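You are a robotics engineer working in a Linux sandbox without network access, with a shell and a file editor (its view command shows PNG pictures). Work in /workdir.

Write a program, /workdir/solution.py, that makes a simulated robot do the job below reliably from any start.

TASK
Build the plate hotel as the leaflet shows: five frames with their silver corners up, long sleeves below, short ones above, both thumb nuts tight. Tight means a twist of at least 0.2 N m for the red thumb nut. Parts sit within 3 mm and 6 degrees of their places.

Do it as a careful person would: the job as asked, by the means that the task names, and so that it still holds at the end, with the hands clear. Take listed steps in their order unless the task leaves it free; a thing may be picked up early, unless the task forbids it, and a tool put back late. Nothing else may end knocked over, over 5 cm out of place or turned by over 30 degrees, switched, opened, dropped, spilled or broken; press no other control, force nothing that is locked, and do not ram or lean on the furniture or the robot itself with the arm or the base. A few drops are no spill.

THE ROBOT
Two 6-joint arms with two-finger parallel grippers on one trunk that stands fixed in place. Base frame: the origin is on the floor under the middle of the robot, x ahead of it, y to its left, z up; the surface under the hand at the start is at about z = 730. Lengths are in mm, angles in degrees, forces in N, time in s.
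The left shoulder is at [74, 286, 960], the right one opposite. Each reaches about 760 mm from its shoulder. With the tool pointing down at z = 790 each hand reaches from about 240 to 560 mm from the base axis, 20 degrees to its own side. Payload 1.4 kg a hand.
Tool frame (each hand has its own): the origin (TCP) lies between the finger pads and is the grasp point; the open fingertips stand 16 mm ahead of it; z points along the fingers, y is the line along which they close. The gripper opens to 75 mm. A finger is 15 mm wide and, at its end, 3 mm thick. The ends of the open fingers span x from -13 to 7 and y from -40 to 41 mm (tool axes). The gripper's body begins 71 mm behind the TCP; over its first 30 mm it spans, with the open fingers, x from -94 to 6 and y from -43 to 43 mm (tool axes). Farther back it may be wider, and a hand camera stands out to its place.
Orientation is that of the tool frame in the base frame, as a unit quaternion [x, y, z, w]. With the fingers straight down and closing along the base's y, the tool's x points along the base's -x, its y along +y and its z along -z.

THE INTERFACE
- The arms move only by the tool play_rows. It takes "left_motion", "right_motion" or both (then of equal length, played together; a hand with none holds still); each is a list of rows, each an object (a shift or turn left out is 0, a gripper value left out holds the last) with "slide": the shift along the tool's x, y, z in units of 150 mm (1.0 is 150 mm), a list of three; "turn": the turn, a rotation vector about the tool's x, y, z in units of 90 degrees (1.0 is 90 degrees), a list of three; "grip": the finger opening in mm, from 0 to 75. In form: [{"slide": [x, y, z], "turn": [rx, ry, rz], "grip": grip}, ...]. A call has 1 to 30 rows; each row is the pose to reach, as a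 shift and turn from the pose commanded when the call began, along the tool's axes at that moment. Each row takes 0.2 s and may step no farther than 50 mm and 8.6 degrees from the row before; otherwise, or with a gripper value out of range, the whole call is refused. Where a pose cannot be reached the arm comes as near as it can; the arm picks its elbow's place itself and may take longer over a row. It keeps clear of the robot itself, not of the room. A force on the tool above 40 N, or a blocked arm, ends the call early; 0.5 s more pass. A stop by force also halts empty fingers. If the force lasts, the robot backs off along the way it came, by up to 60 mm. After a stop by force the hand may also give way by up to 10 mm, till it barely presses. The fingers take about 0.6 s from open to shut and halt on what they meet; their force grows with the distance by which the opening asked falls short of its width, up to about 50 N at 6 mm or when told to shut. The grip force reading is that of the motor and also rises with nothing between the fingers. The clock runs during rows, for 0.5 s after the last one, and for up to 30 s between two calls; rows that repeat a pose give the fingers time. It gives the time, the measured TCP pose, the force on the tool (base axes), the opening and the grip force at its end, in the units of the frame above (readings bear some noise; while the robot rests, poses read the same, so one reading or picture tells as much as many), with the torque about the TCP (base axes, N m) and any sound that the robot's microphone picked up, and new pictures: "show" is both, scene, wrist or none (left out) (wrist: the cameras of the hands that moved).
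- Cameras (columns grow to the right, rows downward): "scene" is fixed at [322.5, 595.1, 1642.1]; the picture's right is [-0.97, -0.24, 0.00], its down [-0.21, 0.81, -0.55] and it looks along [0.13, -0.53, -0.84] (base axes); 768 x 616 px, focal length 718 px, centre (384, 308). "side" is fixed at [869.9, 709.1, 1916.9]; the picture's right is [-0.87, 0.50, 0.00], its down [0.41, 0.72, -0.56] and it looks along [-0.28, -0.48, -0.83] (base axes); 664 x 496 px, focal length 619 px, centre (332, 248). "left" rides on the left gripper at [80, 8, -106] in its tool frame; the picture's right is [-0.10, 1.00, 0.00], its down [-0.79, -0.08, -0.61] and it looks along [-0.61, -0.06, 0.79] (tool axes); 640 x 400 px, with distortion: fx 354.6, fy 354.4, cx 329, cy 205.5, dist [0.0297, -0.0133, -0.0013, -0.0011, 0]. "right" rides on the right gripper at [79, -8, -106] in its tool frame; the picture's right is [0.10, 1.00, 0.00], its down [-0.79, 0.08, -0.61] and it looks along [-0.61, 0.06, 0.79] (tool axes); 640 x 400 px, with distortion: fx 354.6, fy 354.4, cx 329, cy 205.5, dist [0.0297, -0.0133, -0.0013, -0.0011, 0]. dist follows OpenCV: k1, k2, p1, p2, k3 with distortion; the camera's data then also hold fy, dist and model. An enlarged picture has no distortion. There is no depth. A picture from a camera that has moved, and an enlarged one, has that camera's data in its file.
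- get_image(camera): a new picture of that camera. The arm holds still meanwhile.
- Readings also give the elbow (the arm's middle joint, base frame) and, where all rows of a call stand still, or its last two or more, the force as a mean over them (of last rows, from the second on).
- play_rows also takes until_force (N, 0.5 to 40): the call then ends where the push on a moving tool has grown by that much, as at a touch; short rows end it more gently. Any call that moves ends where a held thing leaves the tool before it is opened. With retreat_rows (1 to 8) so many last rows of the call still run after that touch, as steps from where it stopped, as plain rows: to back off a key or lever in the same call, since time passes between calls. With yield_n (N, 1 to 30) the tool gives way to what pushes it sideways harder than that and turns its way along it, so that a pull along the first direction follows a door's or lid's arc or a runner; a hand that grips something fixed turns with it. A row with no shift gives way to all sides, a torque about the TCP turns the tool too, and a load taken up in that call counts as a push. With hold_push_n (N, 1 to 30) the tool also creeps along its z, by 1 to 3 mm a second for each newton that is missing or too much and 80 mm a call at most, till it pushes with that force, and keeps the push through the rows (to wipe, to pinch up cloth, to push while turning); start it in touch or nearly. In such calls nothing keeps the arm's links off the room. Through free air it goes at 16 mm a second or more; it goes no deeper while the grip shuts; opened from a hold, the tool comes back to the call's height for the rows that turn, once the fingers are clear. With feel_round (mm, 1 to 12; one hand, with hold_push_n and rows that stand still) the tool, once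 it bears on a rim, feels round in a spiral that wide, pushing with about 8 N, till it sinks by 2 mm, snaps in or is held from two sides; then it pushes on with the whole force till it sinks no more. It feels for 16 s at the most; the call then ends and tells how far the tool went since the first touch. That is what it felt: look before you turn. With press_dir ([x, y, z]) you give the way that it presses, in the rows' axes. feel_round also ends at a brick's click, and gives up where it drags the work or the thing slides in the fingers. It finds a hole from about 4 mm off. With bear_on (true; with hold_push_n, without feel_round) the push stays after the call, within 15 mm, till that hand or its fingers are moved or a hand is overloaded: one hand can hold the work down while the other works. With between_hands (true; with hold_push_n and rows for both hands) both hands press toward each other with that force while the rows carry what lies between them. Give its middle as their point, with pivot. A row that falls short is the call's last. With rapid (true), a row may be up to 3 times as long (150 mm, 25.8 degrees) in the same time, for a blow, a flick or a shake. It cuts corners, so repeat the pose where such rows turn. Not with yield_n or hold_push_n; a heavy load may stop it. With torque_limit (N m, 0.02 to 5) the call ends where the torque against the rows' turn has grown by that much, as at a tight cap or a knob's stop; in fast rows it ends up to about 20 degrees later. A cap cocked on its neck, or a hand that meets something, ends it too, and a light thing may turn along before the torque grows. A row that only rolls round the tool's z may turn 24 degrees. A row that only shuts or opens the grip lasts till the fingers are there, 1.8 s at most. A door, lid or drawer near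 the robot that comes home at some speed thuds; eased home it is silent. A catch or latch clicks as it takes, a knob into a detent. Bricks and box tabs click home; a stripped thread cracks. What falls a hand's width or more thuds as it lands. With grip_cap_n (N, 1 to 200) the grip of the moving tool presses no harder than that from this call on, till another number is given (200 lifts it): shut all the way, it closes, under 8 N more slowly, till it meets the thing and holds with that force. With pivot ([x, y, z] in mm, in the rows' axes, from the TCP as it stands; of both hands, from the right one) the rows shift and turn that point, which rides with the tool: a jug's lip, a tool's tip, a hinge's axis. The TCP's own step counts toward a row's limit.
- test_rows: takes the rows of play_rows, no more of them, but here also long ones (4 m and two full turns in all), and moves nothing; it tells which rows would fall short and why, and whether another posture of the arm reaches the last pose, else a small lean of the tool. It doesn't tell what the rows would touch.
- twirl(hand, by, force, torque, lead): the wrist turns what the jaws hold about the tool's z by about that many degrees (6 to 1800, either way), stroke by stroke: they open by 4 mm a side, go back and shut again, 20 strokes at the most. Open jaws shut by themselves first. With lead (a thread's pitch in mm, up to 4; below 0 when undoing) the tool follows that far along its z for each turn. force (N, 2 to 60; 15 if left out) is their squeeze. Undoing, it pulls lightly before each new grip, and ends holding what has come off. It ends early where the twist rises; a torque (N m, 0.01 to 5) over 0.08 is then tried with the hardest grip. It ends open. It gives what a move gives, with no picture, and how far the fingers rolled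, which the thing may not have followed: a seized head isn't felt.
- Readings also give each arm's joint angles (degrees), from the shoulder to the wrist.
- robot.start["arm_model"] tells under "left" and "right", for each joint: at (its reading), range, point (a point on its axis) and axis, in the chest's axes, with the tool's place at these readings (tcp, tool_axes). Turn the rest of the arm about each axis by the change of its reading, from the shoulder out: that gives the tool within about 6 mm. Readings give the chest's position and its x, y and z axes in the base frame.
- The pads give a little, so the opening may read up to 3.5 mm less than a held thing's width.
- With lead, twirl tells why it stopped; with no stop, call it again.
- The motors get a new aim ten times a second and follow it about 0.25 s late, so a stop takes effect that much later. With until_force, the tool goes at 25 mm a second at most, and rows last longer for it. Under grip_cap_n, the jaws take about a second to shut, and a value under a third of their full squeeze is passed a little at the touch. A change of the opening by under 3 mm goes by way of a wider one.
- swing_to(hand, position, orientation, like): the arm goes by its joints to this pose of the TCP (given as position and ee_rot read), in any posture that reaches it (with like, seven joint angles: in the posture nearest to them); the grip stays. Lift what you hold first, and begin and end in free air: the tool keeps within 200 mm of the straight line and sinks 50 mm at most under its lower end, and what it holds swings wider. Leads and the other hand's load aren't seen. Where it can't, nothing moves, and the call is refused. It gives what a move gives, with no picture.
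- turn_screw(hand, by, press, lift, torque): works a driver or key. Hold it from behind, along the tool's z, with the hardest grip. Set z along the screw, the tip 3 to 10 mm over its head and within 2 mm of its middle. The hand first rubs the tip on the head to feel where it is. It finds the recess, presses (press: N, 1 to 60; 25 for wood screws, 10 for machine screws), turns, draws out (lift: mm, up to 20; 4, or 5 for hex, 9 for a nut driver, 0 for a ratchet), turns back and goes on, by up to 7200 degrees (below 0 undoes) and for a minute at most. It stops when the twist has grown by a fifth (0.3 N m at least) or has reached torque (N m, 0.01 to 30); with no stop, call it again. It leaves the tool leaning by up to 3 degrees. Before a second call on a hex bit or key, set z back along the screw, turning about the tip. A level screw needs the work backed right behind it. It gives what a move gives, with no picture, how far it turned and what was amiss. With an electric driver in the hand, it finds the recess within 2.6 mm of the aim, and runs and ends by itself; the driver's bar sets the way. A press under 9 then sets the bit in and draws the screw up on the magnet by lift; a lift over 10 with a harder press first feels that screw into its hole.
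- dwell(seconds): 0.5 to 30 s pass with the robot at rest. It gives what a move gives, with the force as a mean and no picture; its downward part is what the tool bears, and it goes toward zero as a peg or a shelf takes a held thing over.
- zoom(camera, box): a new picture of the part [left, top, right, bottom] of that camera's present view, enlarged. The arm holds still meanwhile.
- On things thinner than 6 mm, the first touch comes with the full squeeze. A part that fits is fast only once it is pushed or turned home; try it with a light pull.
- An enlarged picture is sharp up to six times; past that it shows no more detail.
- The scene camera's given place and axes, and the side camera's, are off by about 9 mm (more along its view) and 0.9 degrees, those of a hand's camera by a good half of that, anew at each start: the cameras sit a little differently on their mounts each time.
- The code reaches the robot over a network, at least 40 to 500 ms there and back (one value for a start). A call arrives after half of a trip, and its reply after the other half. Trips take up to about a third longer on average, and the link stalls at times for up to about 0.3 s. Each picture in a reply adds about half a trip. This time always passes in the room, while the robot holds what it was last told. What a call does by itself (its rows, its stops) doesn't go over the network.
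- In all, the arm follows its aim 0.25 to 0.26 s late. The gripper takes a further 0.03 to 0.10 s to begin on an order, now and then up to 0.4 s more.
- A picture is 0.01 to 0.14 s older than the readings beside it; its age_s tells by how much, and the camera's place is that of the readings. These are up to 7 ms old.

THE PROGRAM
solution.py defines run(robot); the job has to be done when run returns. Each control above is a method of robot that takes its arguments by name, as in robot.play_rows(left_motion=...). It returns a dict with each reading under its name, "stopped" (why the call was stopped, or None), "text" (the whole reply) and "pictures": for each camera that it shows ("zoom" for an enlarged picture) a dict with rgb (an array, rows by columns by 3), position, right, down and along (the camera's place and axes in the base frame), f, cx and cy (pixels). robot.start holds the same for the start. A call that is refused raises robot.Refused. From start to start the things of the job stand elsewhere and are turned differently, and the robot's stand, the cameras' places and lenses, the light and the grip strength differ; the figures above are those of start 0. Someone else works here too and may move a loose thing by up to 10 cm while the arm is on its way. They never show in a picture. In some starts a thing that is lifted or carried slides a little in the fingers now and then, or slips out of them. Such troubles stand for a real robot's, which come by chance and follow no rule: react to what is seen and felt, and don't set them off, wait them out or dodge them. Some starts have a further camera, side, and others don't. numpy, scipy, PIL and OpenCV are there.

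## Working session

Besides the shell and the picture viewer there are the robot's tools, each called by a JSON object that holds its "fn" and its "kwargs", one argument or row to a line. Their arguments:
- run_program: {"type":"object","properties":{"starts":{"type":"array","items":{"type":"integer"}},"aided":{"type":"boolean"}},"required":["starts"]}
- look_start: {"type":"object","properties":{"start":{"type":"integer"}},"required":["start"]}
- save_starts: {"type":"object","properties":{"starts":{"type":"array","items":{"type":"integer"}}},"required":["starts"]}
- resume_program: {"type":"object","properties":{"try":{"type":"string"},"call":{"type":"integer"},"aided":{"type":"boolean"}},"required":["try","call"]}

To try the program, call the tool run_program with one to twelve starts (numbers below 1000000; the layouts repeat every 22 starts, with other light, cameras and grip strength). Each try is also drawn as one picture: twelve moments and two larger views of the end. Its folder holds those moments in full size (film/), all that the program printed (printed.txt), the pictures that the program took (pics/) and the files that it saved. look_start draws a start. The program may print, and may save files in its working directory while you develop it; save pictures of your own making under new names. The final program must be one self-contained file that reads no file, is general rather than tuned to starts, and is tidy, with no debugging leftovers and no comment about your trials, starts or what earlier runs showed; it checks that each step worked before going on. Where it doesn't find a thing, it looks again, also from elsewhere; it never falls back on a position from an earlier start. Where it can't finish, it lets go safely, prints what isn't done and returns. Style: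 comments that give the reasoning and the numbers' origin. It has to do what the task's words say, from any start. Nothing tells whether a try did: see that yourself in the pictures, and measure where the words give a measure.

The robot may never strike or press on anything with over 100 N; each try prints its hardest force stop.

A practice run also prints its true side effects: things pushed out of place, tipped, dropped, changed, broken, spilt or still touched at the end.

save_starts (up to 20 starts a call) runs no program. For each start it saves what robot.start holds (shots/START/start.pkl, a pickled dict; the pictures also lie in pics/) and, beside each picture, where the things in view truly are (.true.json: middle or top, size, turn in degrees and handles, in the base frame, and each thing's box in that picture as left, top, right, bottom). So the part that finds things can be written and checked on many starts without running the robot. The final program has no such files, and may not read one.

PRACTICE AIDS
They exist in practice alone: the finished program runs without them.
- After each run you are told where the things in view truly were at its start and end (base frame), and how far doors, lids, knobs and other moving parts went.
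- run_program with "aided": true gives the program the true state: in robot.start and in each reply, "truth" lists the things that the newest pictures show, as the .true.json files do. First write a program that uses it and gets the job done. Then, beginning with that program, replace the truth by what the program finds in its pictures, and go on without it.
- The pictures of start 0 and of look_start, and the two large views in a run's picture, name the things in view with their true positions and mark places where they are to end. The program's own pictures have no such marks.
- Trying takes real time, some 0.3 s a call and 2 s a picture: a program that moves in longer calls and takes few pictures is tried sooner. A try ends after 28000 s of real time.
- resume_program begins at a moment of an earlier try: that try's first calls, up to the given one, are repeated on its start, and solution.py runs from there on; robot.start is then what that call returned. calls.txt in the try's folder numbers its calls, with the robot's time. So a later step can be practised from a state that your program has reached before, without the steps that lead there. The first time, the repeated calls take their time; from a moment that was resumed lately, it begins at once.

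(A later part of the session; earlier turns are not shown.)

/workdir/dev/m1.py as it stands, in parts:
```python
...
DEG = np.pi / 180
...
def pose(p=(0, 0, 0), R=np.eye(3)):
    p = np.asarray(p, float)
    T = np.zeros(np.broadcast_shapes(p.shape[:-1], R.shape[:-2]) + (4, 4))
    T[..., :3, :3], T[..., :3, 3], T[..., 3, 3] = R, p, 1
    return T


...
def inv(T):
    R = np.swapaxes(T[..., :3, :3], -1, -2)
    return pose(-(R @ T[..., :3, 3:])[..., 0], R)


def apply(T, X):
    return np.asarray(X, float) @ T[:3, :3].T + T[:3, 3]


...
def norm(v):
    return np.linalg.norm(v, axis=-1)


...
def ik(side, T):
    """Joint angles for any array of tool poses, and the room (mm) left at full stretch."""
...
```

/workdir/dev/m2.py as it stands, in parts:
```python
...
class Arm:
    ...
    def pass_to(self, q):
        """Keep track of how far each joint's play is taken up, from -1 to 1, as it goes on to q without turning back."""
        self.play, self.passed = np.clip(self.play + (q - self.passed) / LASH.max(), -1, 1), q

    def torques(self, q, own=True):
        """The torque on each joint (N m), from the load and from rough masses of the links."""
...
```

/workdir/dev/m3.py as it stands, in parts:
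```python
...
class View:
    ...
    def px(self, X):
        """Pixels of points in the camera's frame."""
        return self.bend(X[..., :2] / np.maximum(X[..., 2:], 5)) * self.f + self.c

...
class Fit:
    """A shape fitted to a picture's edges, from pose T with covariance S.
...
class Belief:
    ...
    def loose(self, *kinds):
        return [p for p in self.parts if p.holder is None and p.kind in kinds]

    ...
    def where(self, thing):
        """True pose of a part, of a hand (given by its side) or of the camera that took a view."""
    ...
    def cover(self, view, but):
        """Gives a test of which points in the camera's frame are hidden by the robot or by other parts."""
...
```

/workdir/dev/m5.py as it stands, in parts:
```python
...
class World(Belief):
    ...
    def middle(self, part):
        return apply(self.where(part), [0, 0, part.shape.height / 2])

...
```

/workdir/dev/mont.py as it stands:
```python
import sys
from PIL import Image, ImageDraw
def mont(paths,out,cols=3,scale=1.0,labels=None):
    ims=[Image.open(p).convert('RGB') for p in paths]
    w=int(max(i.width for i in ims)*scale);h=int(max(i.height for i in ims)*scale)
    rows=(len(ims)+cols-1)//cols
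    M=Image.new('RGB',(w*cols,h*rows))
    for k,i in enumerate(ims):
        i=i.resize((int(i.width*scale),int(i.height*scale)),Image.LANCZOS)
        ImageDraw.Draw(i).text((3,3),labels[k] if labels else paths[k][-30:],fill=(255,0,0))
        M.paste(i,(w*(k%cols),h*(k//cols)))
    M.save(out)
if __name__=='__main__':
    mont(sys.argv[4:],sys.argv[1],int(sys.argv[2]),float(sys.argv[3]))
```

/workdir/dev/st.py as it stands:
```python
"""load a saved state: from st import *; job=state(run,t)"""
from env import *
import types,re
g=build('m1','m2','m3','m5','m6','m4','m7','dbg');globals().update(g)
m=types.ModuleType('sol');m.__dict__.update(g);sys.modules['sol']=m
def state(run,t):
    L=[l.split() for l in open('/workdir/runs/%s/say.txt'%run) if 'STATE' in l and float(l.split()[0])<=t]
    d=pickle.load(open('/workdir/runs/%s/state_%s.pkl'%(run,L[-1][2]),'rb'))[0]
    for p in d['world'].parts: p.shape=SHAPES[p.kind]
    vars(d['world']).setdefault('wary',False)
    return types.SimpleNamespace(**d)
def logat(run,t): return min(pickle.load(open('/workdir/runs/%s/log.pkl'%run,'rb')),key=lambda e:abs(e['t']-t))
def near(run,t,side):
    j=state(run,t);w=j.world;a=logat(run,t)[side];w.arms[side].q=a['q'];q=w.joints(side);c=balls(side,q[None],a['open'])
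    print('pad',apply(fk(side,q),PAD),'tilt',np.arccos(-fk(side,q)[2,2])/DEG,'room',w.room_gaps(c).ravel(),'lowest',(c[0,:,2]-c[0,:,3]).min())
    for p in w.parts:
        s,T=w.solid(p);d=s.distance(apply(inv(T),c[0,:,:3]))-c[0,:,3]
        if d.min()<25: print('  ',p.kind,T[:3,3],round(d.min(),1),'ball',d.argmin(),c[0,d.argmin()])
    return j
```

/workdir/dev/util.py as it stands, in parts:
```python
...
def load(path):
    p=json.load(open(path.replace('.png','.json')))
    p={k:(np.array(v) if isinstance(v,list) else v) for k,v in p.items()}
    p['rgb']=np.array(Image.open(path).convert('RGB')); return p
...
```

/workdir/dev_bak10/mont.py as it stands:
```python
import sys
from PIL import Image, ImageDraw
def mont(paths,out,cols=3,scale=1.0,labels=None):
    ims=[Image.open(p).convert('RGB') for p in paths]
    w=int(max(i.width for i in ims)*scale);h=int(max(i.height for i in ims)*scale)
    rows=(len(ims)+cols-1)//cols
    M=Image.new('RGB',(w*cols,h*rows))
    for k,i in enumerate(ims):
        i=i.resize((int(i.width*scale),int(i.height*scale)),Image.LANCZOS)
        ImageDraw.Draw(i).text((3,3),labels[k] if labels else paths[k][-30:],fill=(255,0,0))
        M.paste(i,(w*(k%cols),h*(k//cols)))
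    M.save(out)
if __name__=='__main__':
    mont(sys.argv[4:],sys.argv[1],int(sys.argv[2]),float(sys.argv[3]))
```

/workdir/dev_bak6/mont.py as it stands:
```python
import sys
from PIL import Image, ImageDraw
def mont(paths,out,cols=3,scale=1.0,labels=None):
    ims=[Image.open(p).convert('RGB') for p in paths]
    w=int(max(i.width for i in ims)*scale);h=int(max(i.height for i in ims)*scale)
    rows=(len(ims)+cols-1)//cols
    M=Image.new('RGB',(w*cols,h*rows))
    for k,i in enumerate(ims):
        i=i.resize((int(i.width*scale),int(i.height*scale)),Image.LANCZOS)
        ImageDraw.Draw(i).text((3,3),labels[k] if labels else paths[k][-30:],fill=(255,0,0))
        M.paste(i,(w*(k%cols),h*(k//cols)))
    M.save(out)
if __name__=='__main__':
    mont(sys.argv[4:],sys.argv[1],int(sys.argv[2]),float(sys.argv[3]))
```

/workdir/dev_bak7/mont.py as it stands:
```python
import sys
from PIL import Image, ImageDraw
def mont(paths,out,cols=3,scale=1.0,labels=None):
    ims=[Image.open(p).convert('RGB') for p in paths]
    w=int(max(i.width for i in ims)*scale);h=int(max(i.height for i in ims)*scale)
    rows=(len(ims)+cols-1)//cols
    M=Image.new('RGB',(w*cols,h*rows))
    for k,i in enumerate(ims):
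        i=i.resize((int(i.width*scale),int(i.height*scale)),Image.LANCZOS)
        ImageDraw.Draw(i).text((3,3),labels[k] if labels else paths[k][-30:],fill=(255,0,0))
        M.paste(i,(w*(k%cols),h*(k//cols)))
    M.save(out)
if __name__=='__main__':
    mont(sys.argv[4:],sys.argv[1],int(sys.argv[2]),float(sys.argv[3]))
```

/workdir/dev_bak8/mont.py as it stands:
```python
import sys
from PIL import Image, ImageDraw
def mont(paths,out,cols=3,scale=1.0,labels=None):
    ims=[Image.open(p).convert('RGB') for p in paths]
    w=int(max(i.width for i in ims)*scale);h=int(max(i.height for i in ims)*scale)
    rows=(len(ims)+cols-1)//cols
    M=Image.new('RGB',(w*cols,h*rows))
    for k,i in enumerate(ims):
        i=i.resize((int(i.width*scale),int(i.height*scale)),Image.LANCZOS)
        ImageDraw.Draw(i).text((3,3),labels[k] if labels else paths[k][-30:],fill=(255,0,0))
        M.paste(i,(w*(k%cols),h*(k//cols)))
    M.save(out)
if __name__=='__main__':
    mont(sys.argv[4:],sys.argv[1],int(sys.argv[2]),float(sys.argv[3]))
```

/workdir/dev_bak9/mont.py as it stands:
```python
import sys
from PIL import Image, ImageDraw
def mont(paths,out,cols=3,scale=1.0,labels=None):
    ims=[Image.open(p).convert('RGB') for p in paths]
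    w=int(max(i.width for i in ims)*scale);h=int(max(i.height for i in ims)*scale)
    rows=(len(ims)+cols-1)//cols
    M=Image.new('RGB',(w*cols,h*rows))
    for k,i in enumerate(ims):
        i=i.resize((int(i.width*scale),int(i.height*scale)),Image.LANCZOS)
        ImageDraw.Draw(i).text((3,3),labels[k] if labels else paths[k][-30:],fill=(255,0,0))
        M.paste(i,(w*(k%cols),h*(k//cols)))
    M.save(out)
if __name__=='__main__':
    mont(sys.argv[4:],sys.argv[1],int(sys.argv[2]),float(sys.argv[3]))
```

```bash
cd /workdir/runs/025_start74; ls pics | head -60; rm -f /tmp/m.png; python3 ../../dev/mont.py /tmp/m.png 2 0.75 d009_right.jpg d010_right.jpg d011_right.jpg d012_right.jpg d003_right.jpg d017_right.jpg; cat ../../dev/c2.py; cat pics/*right*.json | head -40
```

```text
000_left.json
000_left.png
000_right.json
000_right.png
000_scene.json
000_scene.png
000_side.json
000_side.png
008_left.json
008_left.png
010_left.json
010_left.png
013_left.json
013_left.png
015_left.json
015_left.png
019_right.json
019_right.png
022_right.json
022_right.png
024_right.json
024_right.png
027_right.json
027_right.png
029_scene.json
029_scene.png
030_right.json
030_right.png
031_left.json
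031_left.png
032_side.json
032_side.png
035_right.json
035_right.png
041_left.json
041_left.png
042_side.json
042_side.png
043_scene.json
043_scene.png
047_right.json
047_right.png
053_left.json
053_left.png
054_side.json
054_side.png
055_scene.json
055_scene.png
059_right.json
059_right.png
065_left.json
065_left.png
066_side.json
066_side.png
067_scene.json
067_scene.png
from st import *
import util
run='021_start13';j=state(run,625);w=j.world
fs=sorted(glob.glob('/workdir/runs/%s/pics/*right.png'%run))
print(fs[-8:])
for f in fs[-7:-5]:
    j=state(run,625);w=j.world
    p=util.load(f);v=View('right',p);a=w.arms['right'];a.q=ik('right',v.given@inv(w.mounts['right']))[0];a.pass_to(a.q);a.opening=65
    part=min(w.loose('frame'),key=lambda p:norm(w.middle(p)[:2]-[736,-347]));print(w.middle(part))
    w.loosen(part,3,.3,3,.3);w.see_fingers(v);seen=w.survey(v);print(part in seen,w.middle(part),[(p.kind,round(f.good,2),round(f.share,2)) for p,f in FITS if p is part])
    cv2.imwrite('/tmp/m.png',draw(w,v,save=False)[...,::-1])
{"position": [268.2, -196.0, 1060.4], "right": [-0.104, 0.9945, 0.0115], "down": [0.7882, 0.0753, 0.6108], "along": [0.6065, 0.0725, -0.7917], "f": 354.6, "cx": 329.0, "cy": 205.5, "fy": 354.4, "dist": [0.0297, -0.0133, -0.0013, -0.0011, 0], "model": "radial", "age_s": 0.034}{"position": [313.2, -234.0, 993.0], "right": [0.0644, 0.9977, 0.0216], "down": [0.6923, -0.0602, 0.7191], "along": [0.7187, -0.0313, -0.6946], "f": 354.6, "cx": 329.0, "cy": 205.5, "fy": 354.4, "dist": [0.0297, -0.0133, -0.0013, -0.0011, 0], "model": "radial", "age_s": 0.051}{"position": [352.9, -253.2, 1091.8], "right": [-0.6653, 0.7459, -0.033], "down": [0.4466, 0.433, 0.783], "along": [0.5983, 0.5062, -0.6211], "f": 354.6, "cx": 329.0, "cy": 205.5, "fy": 354.4, "dist": [0.0297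, -0.0133, -0.0013, -0.0011, 0], "model": "radial", "age_s": 0.051}{"position": [290.9, -288.9, 934.8], "right": [0.3126, 0.9499, 0.0056], "down": [0.5327, -0.1801, 0.827], "along": [0.7865, -0.2554, -0.5623], "f": 354.6, "cx": 329.0, "cy": 205.5, "fy": 354.4, "dist": [0.0297, -0.0133, -0.0013, -0.0011, 0], "model": "radial", "age_s": 0.037}{"position": [258.1, -222.7, 1084.0], "right": [-0.9208, 0.39, -0.0098], "down": [0.3091, 0.7446, 0.5917], "along": [0.238, 0.5417, -0.8062], "f": 354.6, "cx": 329.0, "cy": 205.5, "fy": 354.4, "dist": [0.0297, -0.0133, -0.0013, -0.0011, 0], "model": "radial", "age_s": 0.053}{"position": [230.0, -314.8, 1095.7], "right": [-0.127, 0.9919, -0.0041], "down": [0.6466, 0.0859, 0.758], "along": [0.7523, 0.0937, -0.6522], "f": 354.6, "cx": 329.0, "cy": 205.5, "fy": 354.4, "dist": [0.0297, -0.0133, -0.0013, -0.0011, 0], "model": "radial", "age_s": 0.055}{"position": [611.6, -198.6, 811.7], "right": [0.5226, 0.8525, -0.0105], "down": [0.008, 0.0074, 0.9999], "along": [0.8525, -0.5226, -0.003], "f": 354.6, "cx": 329.0, "cy": 205.5, "fy": 354.4, "dist": [0.0297, -0.0133, -0.0013, -0.0011, 0], "model": "radial", "age_s": 0.044}{"position": [605.5, -287.0, 815.9], "right": [-0.0488, 0.9968, -0.0634], "down": [0.0585, 0.0662, 0.9961], "along": [0.9971, 0.0448, -0.0616], "f": 354.6, "cx": 329.0, "cy": 205.5, "fy": 354.4, "dist": [0.0297, -0.0133, -0.0013, -0.0011, 0], "model": "radial", "age_s": 0.052}{"position": [613.9, -289.9, 814.5], "right": [-0.0573, 0.9963, -0.0649], "down": [0.0297, 0.0666, 0.9974], "along": [0.9979, 0.0553, -0.0334], "f": 354.6, "cx": 329.0, "cy": 205.5, "fy": 354.4, "dist": [0.0297, -0.0133, -0.0013, -0.0011, 0], "model": "radial", "age_s": 0.033}
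```

View /tmp/m.png

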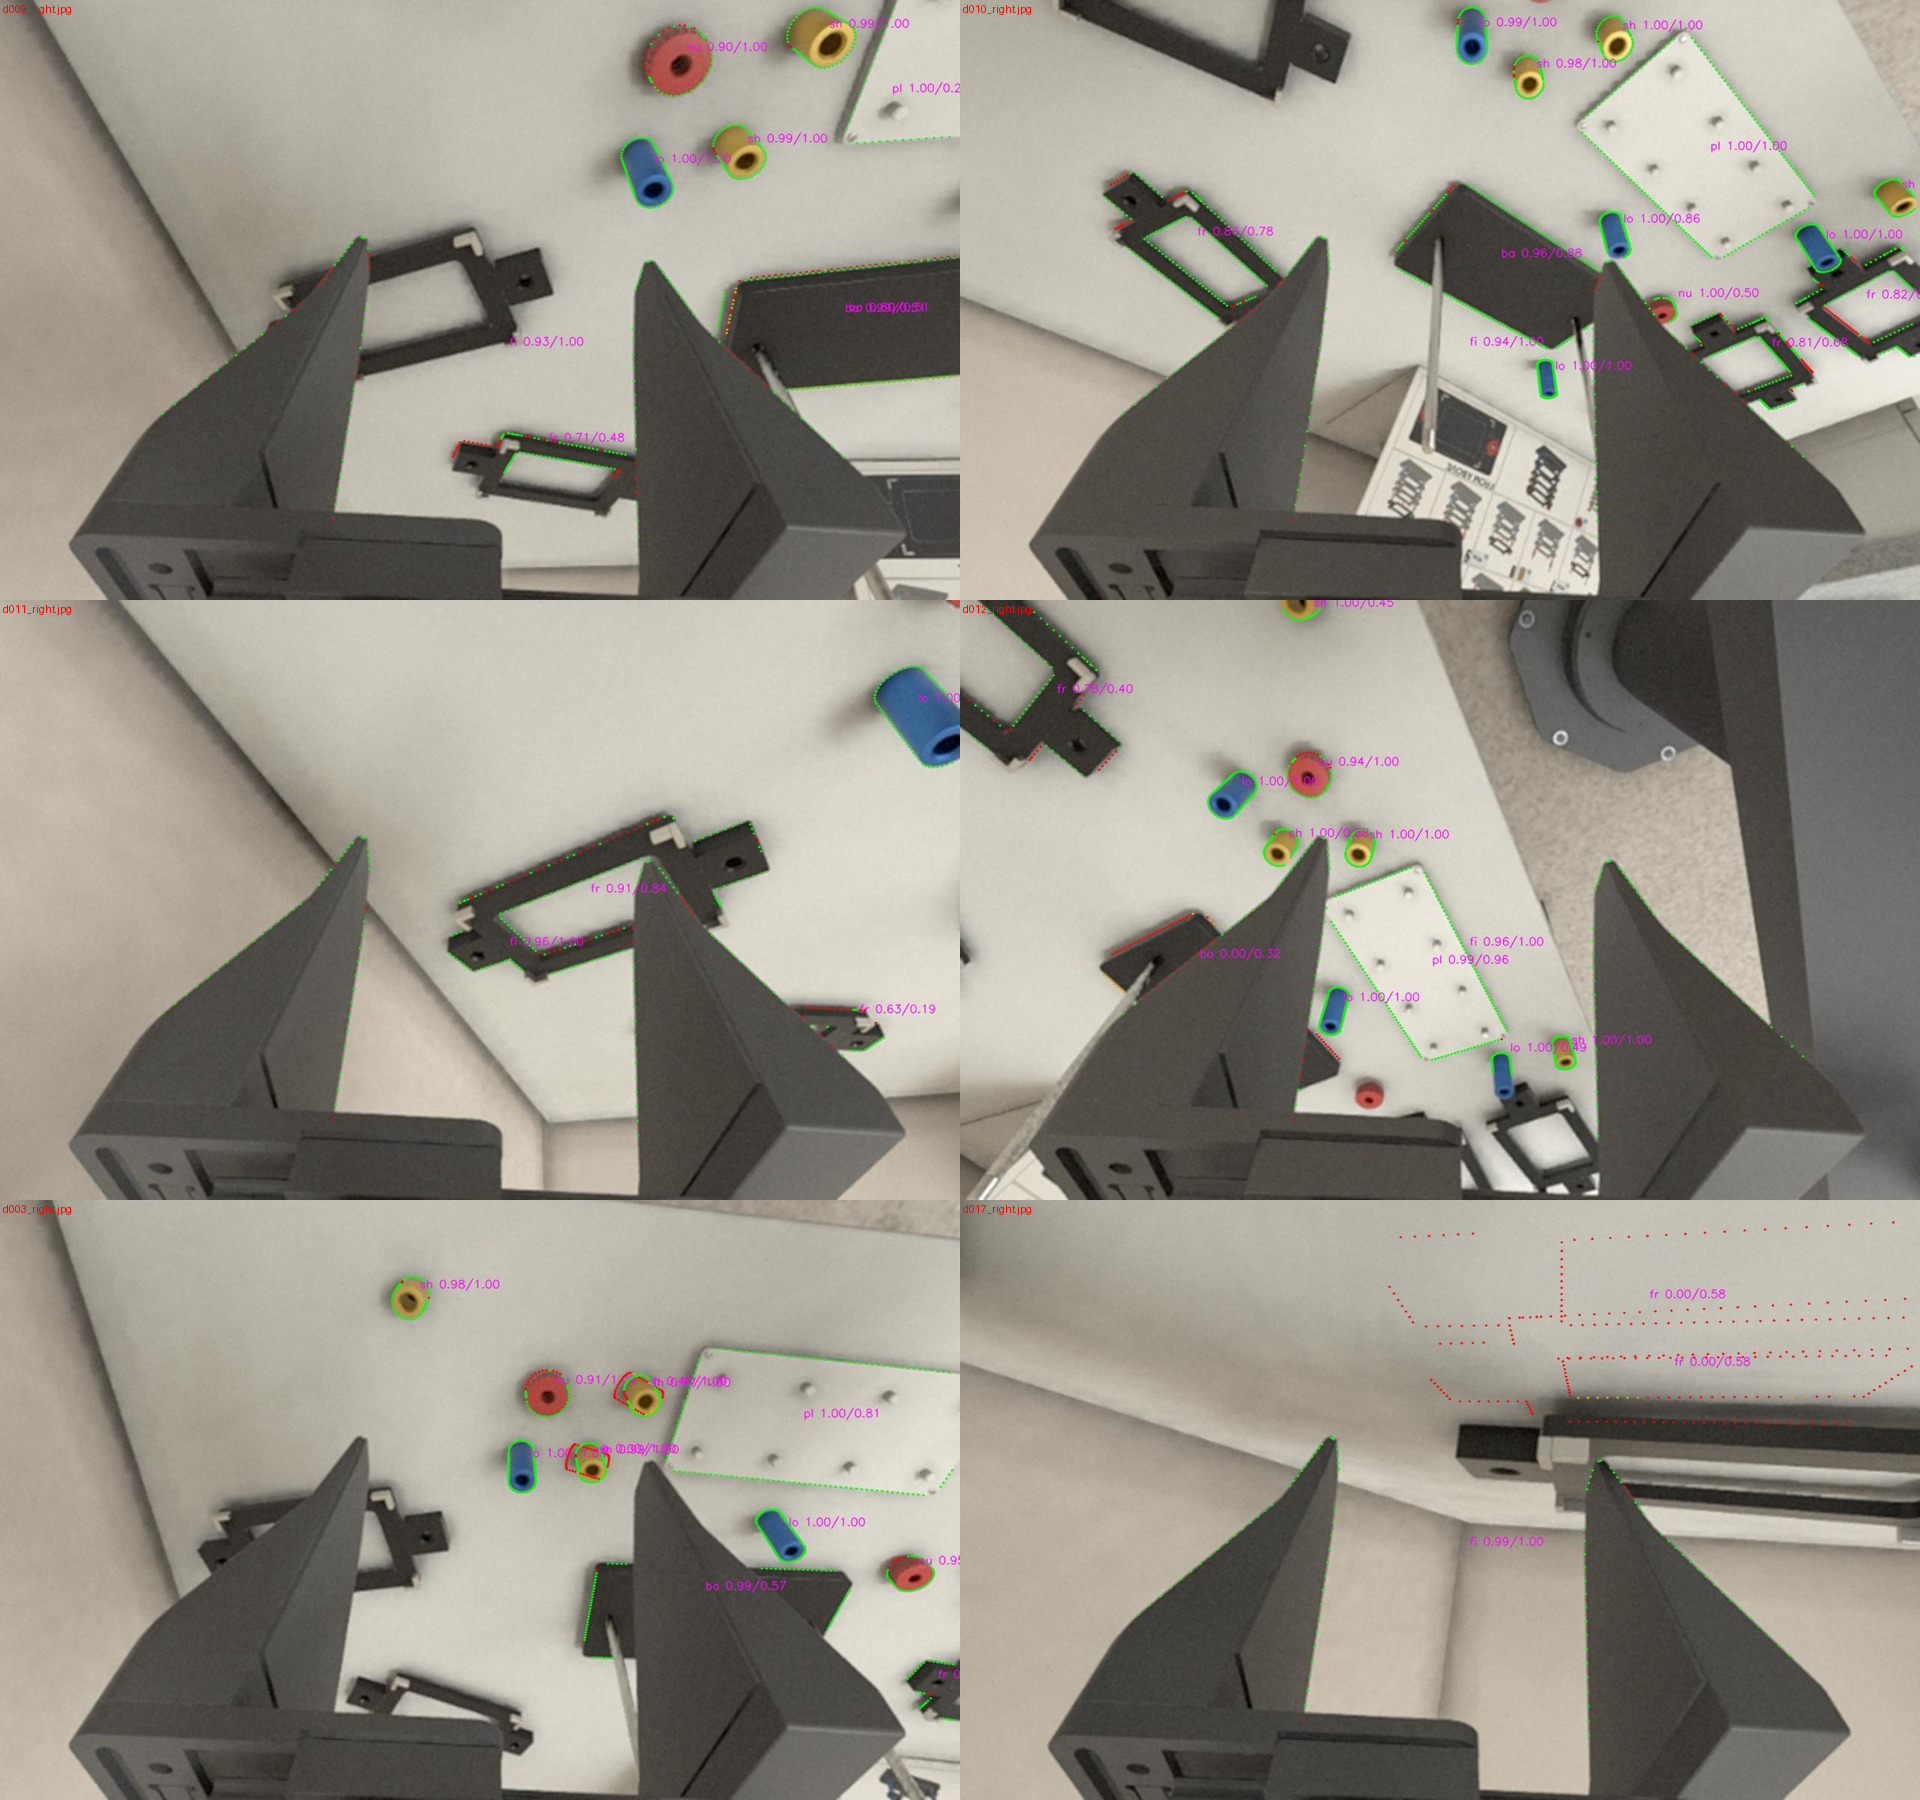

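```bash
cd /workdir/runs/025_start74; rm -f /tmp/m.png; python3 ../../dev/mont.py /tmp/m.png 1 2 pics/035_right.png pics/047_right.png pics/059_right.png; cat printed.txt | head -30; sed -n 25,62p calls.txt | cut -c1-200
```

```text
At 50 s: the frame is not where it was.
At 68 s: the frame is not where it was.
At 86 s: the frame is not where it was.
stack 0 tight set() t 94.5
25 44.4 s get_image
26 45.3 s get_image
27 50.0 s play_rows
28 50.1 s get_image
29 51.4 s swing_to
30 52.2 s swing_to
31 56.0 s play_rows
32 58.3 s play_rows
33 58.4 s get_image
34 59.1 s get_image
35 60.0 s get_image
36 63.9 s play_rows
37 67.9 s play_rows
38 68.0 s get_image
39 69.3 s swing_to
40 70.1 s swing_to
41 74.1 s play_rows
42 76.4 s play_rows
43 76.4 s get_image
44 77.2 s get_image
45 78.1 s get_image
46 82.0 s play_rows
47 86.0 s play_rows
48 86.1 s get_image
49 87.5 s swing_to
50 88.2 s swing_to
51 92.3 s play_rows
52 94.5 s play_rows
53 94.6 s get_image
54 95.5 s get_image
55 96.4 s get_image
```

View /tmp/m.png

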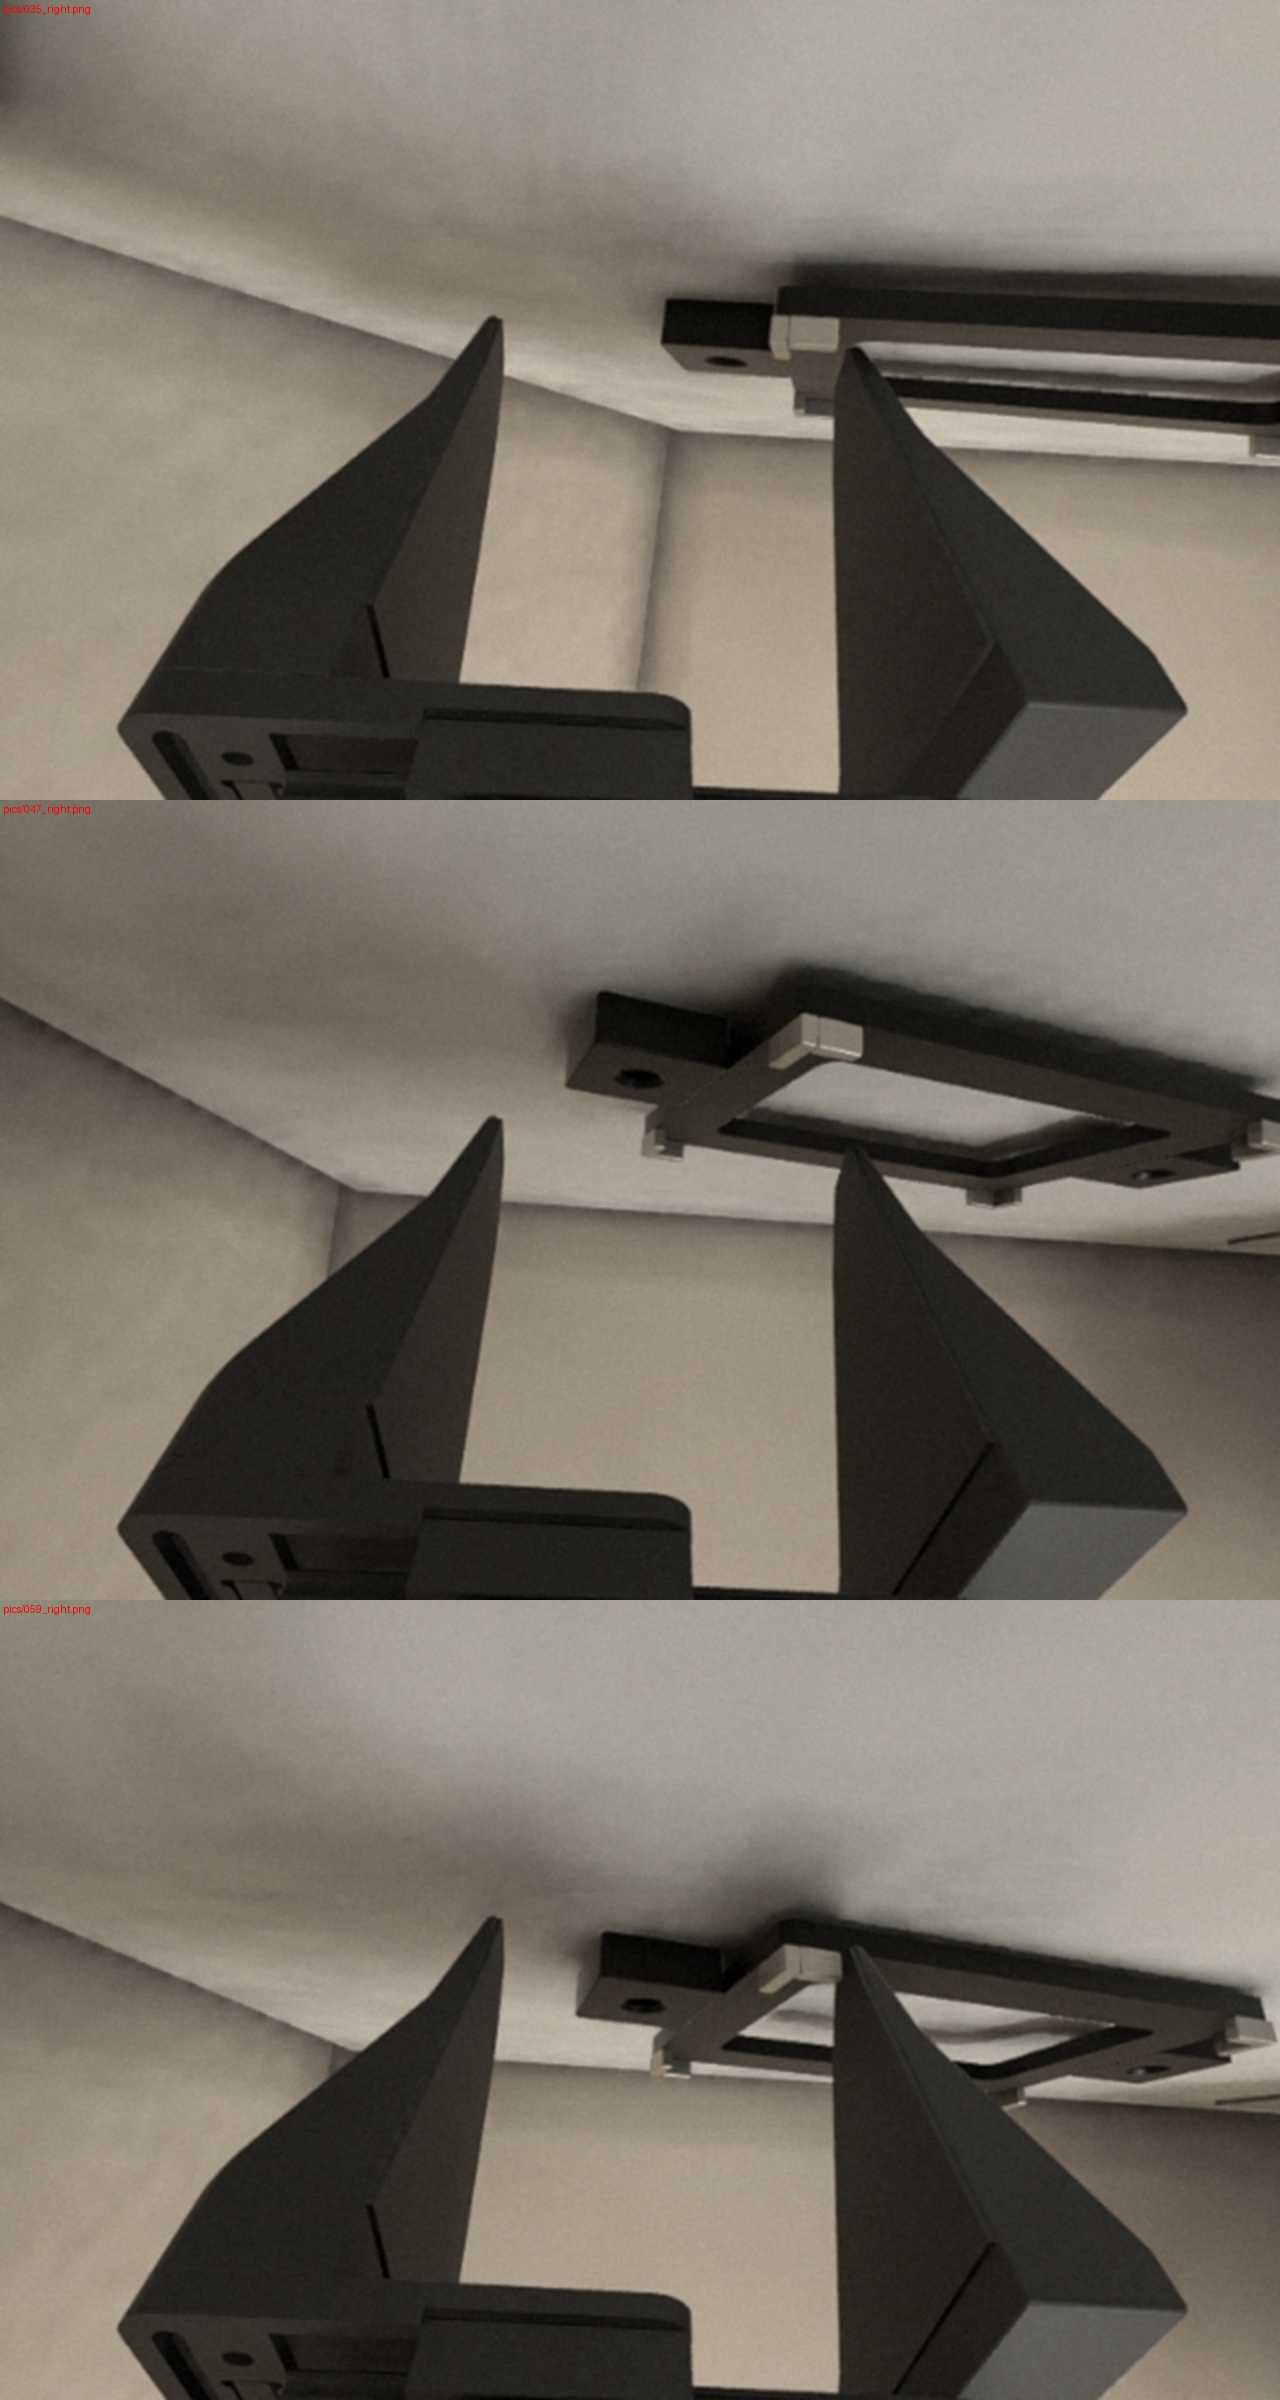

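```bash
cd /workdir/dev; export OMP_NUM_THREADS=1; cat > c4.py <<'EOF'
from st import *
import util
run='025_start74'
P={'047':([(84,0,12),(-84,0,12),(66,-45,18),(66,45,18),(-66,45,18),(99,15.5,12),(99,-15.5,0)],[(638,278),(1152,375),(808,235),(645,358),(1000,406),(567,285),(602,192)],60),
   '059':([(84,0,12),(-84,0,12),(66,-45,18),(66,45,18),(99,15.5,12),(99,-15.5,0)],[(642,405),(1150,470),(795,368),(655,476),(577,412),(604,332)],80)}
for k,(X,uv,t) in P.items():
    j=state(run,t);w=j.world
    p=util.load('/workdir/runs/%s/pics/%s_right.png'%(run,k));v=View('right',p);a=w.arms['right'];a.q=ik('right',v.given@inv(w.mounts['right']))[0];a.pass_to(a.q);a.opening=70
    part=max(w.loose('frame'),key=lambda p:w.middle(p)[0])
    best=None
    for sx in (1,-1):
        Xs=np.array(X,float)*[1,sx,1]
        ok,r,tt=cv2.solvePnP(Xs,np.array(uv,float)/2,np.array([[354.6,0,329],[0,354.4,205.5],[0,0,1]]),np.array([0.0297,-0.0133,-0.0013,-0.0011,0]),flags=cv2.SOLVEPNP_SQPNP)
        T=pose(tt.ravel(),cv2.Rodrigues(r)[0]);e=norm(v.px(apply(T,Xs))-np.array(uv)/2).mean()
        if best is None or e<best[0]: best=e,T
    f=Fit(v,part.shape,best[1],np.diag([3,3,3,.03,.03,.03])**2,w.cover(v,part),True)
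    C=inv(f.T);print(k,best[0],f.good,'cam height over table',C[2,3],'along z',np.arcsin(C[2,2])/DEG,'right z',np.arcsin(C[2,0])/DEG)
    E=w.where(v);print('  believed',E[2,3]-730,np.arcsin(E[2,2])/DEG,np.arcsin(E[2,0])/DEG,' given',v.given[2,3]-730,np.arcsin(v.given[2,2])/DEG,np.arcsin(v.given[2,0])/DEG)
    print('  q',a.q/DEG,'torques',a.torques(a.q))
    for key in w.slots:
        if not isinstance(key,Part): i=w.slots[key];u=np.array([1,1,1,1/DEG,1/DEG,1/DEG]) if isinstance(key,str) else 1/DEG;print('   ',key,w.x[i]*u,np.sqrt(np.diag(w.P))[i]*u)
EOF
python3 c4.py; sed -n 1,133p m1.py | tail -95; cat m2.py
```

```text
047 2.3930214314601383 0.9419354838709677 cam height over table 72.81987391462276 along z -10.373152283638133 right z -3.616746564910541
  believed 86.18064720427685 -8.204101603631395 -3.8884678873815615  given 85.89999999999998 -3.529993897468672 -3.6345861301705344
  q [  1.83  74.85 -53.9   20.2    1.63   2.14] torques [ 0.   13.73  5.98  1.07 -0.01 -0.  ]
    scene [-7.4  -8.32  2.66 -0.15  1.06  1.54] [2.71 2.66 0.97 0.1  0.11 0.12]
    side [-18.82  -9.16   3.38  -0.61   1.34   0.98] [1.96 1.25 1.06 0.05 0.11 0.1 ]
    left [-4.87 -0.59  8.89  0.12 -0.6   0.45] [0.41 0.18 0.2  0.09 0.16 0.08]
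    ('left', 'zero') [-1.8  -1.61  0.67 -0.54 -1.04 -2.92] [0.16 0.4  0.88 0.16 0.12 0.22]
    ('left', 'sag') [0.07 0.07 0.2 ] [0.04 0.18 0.3 ]
    ('left', 'lash') [-0.01 -0.02 -0.   -0.   -0.08 -0.01] [0.03 0.04 0.04 0.04 0.03 0.03]
    ('left', 'stray') [ 0.05 -0.02 -0.01  0.    0.09  0.04] [0.06 0.06 0.08 0.09 0.08 0.08]
    right [-3.71 -0.03 -1.57 -0.05 -0.02 -0.04] [0.45 0.22 0.22 0.1  0.16 0.08]
    ('right', 'zero') [-1.4  -0.49  0.54  3.56  0.9   0.4 ] [0.17 0.44 0.89 0.22 0.13 0.24]
    ('right', 'sag') [0.   0.04 0.27] [0.05 0.18 0.29]
    ('right', 'lash') [-0.01 -0.01 -0.   -0.01 -0.09 -0.01] [0.03 0.04 0.04 0.04 0.04 0.03]
    ('right', 'stray') [-0. -0. -0.  0. -0.  0.] [0.08 0.08 0.1  0.12 0.12 0.12]
059 1.6918835172461864 0.9124087591240876 cam height over table 72.76274439988316 along z -19.210154062056507 right z -1.3152766041195443
  believed 84.24983540041694 -6.61270495096649 -3.885720654888469  given 84.5 -1.9141140436749617 -3.7185527537960272
  q [  1.57  76.93 -57.62  20.22   1.     1.54] torques [ 0.   13.85  6.03  1.1  -0.01 -0.  ]
    scene [-7.55 -8.26  2.6  -0.14  1.06  1.55] [2.5  2.44 0.89 0.09 0.1  0.12]
    side [-18.77  -9.16   3.39  -0.61   1.33   0.99] [1.91 1.18 1.01 0.05 0.1  0.1 ]
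    left [-4.88 -0.59  8.9   0.12 -0.59  0.46] [0.4  0.17 0.19 0.08 0.15 0.07]
    ('left', 'zero') [-1.78 -1.59  0.66 -0.54 -1.04 -2.9 ] [0.16 0.39 0.88 0.16 0.11 0.22]
    ('left', 'sag') [0.07 0.07 0.19] [0.04 0.18 0.3 ]
    ('left', 'lash') [-0.01 -0.02 -0.   -0.   -0.09 -0.01] [0.03 0.04 0.03 0.04 0.03 0.03]
    ('left', 'stray') [ 0.06 -0.03 -0.01  0.01  0.11  0.05] [0.06 0.06 0.08 0.08 0.07 0.08]
    right [-3.7  -0.05 -1.57 -0.06 -0.02 -0.04] [0.43 0.2  0.21 0.1  0.16 0.07]
    ('right', 'zero') [-1.4  -0.46  0.52  3.58  0.9   0.4 ] [0.17 0.44 0.89 0.22 0.12 0.23]
    ('right', 'sag') [0.   0.04 0.27] [0.05 0.18 0.29]
    ('right', 'lash') [-0.01 -0.01 -0.   -0.01 -0.09 -0.01] [0.03 0.04 0.04 0.04 0.04 0.03]
    ('right', 'stray') [-0. -0. -0.  0. -0.  0.] [0.08 0.08 0.1  0.12 0.12 0.12]
    return pose([x, y, z], about(2, yaw))


def inv(T):
    R = np.swapaxes(T[..., :3, :3], -1, -2)
    return pose(-(R @ T[..., :3, 3:])[..., 0], R)


def apply(T, X):
    return np.asarray(X, float) @ T[:3, :3].T + T[:3, 3]


def twist(x):
    return pose(x[:3], rot(x[3:]))


def untwist(T):
    return np.r_[T[:3, 3], Rotation.from_matrix(T[:3, :3]).as_rotvec()]


def shifted(T, d):
    return pose(d) @ T


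def yaw_of(T):
    return np.arctan2(T[1, 0], T[0, 0])


def wrap(a, period=2 * np.pi):
    return (a + period / 2) % period - period / 2


def norm(v):
    return np.linalg.norm(v, axis=-1)


def blend(A, B, n):
    """n poses on the straight way from A (left out) to B."""
    d = untwist(inv(A) @ B)
    return np.array([A @ twist(d * k / n) for k in range(1, n + 1)])


def tool(p, azimuth, tilt, roll=0.):
    """Tool pose at p that points `tilt` off straight down, toward `azimuth`."""
    return pose(p, about(2, azimuth) @ about(1, -tilt) @ np.diag([-1., 1, -1]) @ about(2, roll))


# ---------------------------------------------------------------- arms

# Link lengths as robot.start["arm_model"] gives them.  The joints are counted alike on both
# arms here, from the posture with the upper arm upright and forearm and hand level.
SIGN = {'left': 1, 'right': -1}
SHOULDER, UPPER, FOREARM, WRIST, HAND = 20., 264., np.array([245.1, 0, 60.1]), 74., np.array([44., 0, 166.4])
LINK_TO_TOOL = np.array([[0, 0, 1], [0, 1, 0], [-1, 0, 0.]])
LOW, HIGH = np.array([-140, -88, -88, -88, -88, -118]) * DEG, np.array([140, 118, 85, 88, 88, 118]) * DEG


def root(side):
    return np.array([60., 300. * SIGN[side], 960.])


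def chain(side, q):
    """Tool pose, and the place and axis of each joint, for any array of joint angles."""
    R0 = about(2, q[..., 0])
    R1 = R0 @ about(1, q[..., 1])
    R2 = R1 @ about(1, q[..., 2])
    R3 = R2 @ about(1, q[..., 3])
    R = R3 @ about(2, -q[..., 4]) @ about(0, q[..., 5]) @ LINK_TO_TOOL
    shoulder = root(side) + SHOULDER * R0[..., 0]
    elbow = shoulder + UPPER * R1[..., 2]
    knuckle = elbow + R2 @ FOREARM
    wrist = knuckle + WRIST * R3[..., 0]
    places = np.stack([0 * wrist + root(side), shoulder, elbow, knuckle, wrist, wrist], -2)
    axes = np.stack([R0[..., 2], R0[..., 1], R0[..., 1], R0[..., 1], -R3[..., 2], R[..., 2]], -2)
    return pose(wrist + R @ HAND, R), places, axes


def fk(side, q):
    return chain(side, q)[0]


def ik(side, T):
    """Joint angles for any array of tool poses, and the room (mm) left at full stretch."""
    w = T[..., :3, 3] - T[..., :3, :3] @ HAND - root(side)
    q0 = np.arctan2(w[..., 1], w[..., 0])
    M = about(2, -q0) @ T[..., :3, :3] @ LINK_TO_TOOL.T
    pitch = np.arctan2(-M[..., 2, 0], M[..., 0, 0])
    r = np.hypot(w[..., 0], w[..., 1]) - SHOULDER - WRIST * np.cos(pitch)
    z = w[..., 2] + WRIST * np.sin(pitch)
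    d, fore = np.hypot(r, z), norm(FOREARM)
    q1 = np.arctan2(r, z) - np.arccos(np.clip((d * d + UPPER ** 2 - fore ** 2) / (2 * d * UPPER), -1, 1))
    q2 = np.arccos(np.clip((d * d - UPPER ** 2 - fore ** 2) / (2 * UPPER * fore), -1, 1))
    q2 = q2 - np.arctan2(FOREARM[0], FOREARM[2])
    q = [q0, q1, q2, pitch - q1 - q2, -np.arcsin(np.clip(M[..., 1, 0], -1, 1)), np.arctan2(-M[..., 1, 2], M[..., 1, 1])]
    return np.stack(q, -1), UPPER + fore - d


# The joints act like springs behind dry friction.  A load bends each by torque / STIFFNESS (N m per rad);
# it rests short of its command by FRICTION, and by what the share GEAR_LOSS of its torque would bend it.
STIFFNESS = np.array([80., 80., 80., 10., 10., 10.])
FRICTION, GEAR_LOSS = np.repeat([.27, .57], 3) * DEG, np.repeat([.155, .06], 3)
# The link trails its motor by the play LASH.  Sticking and slipping make a short step err by JUDDER.
LASH, JUDDER = np.array([[.16, .03, .03, .03, .04, .04], [.15, .22, .45, .2, .15, .15]]) * DEG


# A load is a force (N, in the room's axes) on a point of the tool.
NO_LOAD, GRAVITY = (np.zeros(3), np.zeros(3)), -9.81 * UP


class Arm:
    """One arm's readings and command.  Knowing the command lets each joint be led past its friction."""

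    def __init__(self, side, reply):
        self.side, self.load = side, NO_LOAD
        self.read(reply)
        self.command, self.astray = self.q, True
        self.way, self.moved = np.zeros(6), np.zeros(6, bool)
        self.play, self.passed = np.zeros(6), self.q

    def read(self, reply):
        side = self.side
        self.read_pose = pose(reply[side + '_position'], Rotation.from_quat(reply[side + '_ee_rot']).as_matrix())
        self.q, self.opening = ik(side, self.read_pose)[0], reply[side + '_opening']

    def pass_to(self, q):
        """Keep track of how far each joint's play is taken up, from -1 to 1, as it goes on to q without turning back."""
        self.play, self.passed = np.clip(self.play + (q - self.passed) / LASH.max(), -1, 1), q

    def torques(self, q, own=True):
        """The torque on each joint (N m), from the load and from rough masses of the links."""
        T, places, axes = chain(self.side, q)
        forces = [(self.load[0], apply(T, self.load[1]), 6)]
        if own:
            forces += [(m * GRAVITY, places[i:i + 2].mean(0), i + 1) for i, m in ((1, 1.2), (2, 1.), (3, .45), (4, .4))]
            forces += [(.65 * GRAVITY, apply(T, [-40, 0, -85]), 6)]
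        return sum((np.cross(p - places, F) * axes).sum(1) * (np.arange(6) < n) for F, p, n in forces) / 1000

    def lead(self, q):
        """The command, less q, at which no joint is pulled either way."""
        return -self.torques(q, own=False) / STIFFNESS

    def friction(self, q):
        return FRICTION + GEAR_LOSS * abs(self.torques(q)) / STIFFNESS

    def lag(self):
        return self.command - self.q - self.lead(self.q)

    def strain(self):
        """How much farther than by friction the joints that have just moved stay behind."""
        return (self.lag() - self.way * self.friction(self.q)) * self.moved

    def commands(self, path):
        """Commands that take the links along a path; a joint that needn't move keeps its own."""
        at, own, out = self.q - LASH * self.play, self.q + self.lag(), []
        self.moved = np.zeros(6, bool)
        for q in path:
            way = np.sign(q - at)
            go = abs(q - at) > np.where(way == self.way, .03, .2) * DEG
            self.pass_to(np.where(go & self.moved & (way != self.way), at + LASH * self.way, self.passed))
            self.way, at, self.moved = np.where(go, way, self.way), np.where(go, q, at), self.moved | go
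            out.append(self.lead(q) + np.where(self.moved, at + self.way * (self.friction(q) + LASH), own))
        return out


def rows_for(side, start, commands, grip):
    first = inv(fk(side, start))
    rows = [untwist(first @ fk(side, c)) for c in commands]
    return [dict(slide=(d[:3] / 150).tolist(), turn=(d[3:] / (90 * DEG)).tolist(), **grip) for d in rows]


def subdivided(tracks, starts):
    """Add commands to tracks of equal length till no row steps farther than allowed."""
    out = {side: [starts[side]] for side in tracks}
    for step in zip(*tracks.values()):
        gaps = [untwist(inv(fk(side, out[side][-1])) @ fk(side, c)) for side, c in zip(tracks, step)]
        n = int(max(max(norm(d[:3]) / 47, norm(d[3:]) / (8.2 * DEG)) for d in gaps)) + 1
        for side, c in zip(tracks, step):
            out[side] += list(np.linspace(out[side][-1], c, n + 1)[1:])
    return {side: track[1:] for side, track in out.items()}
```

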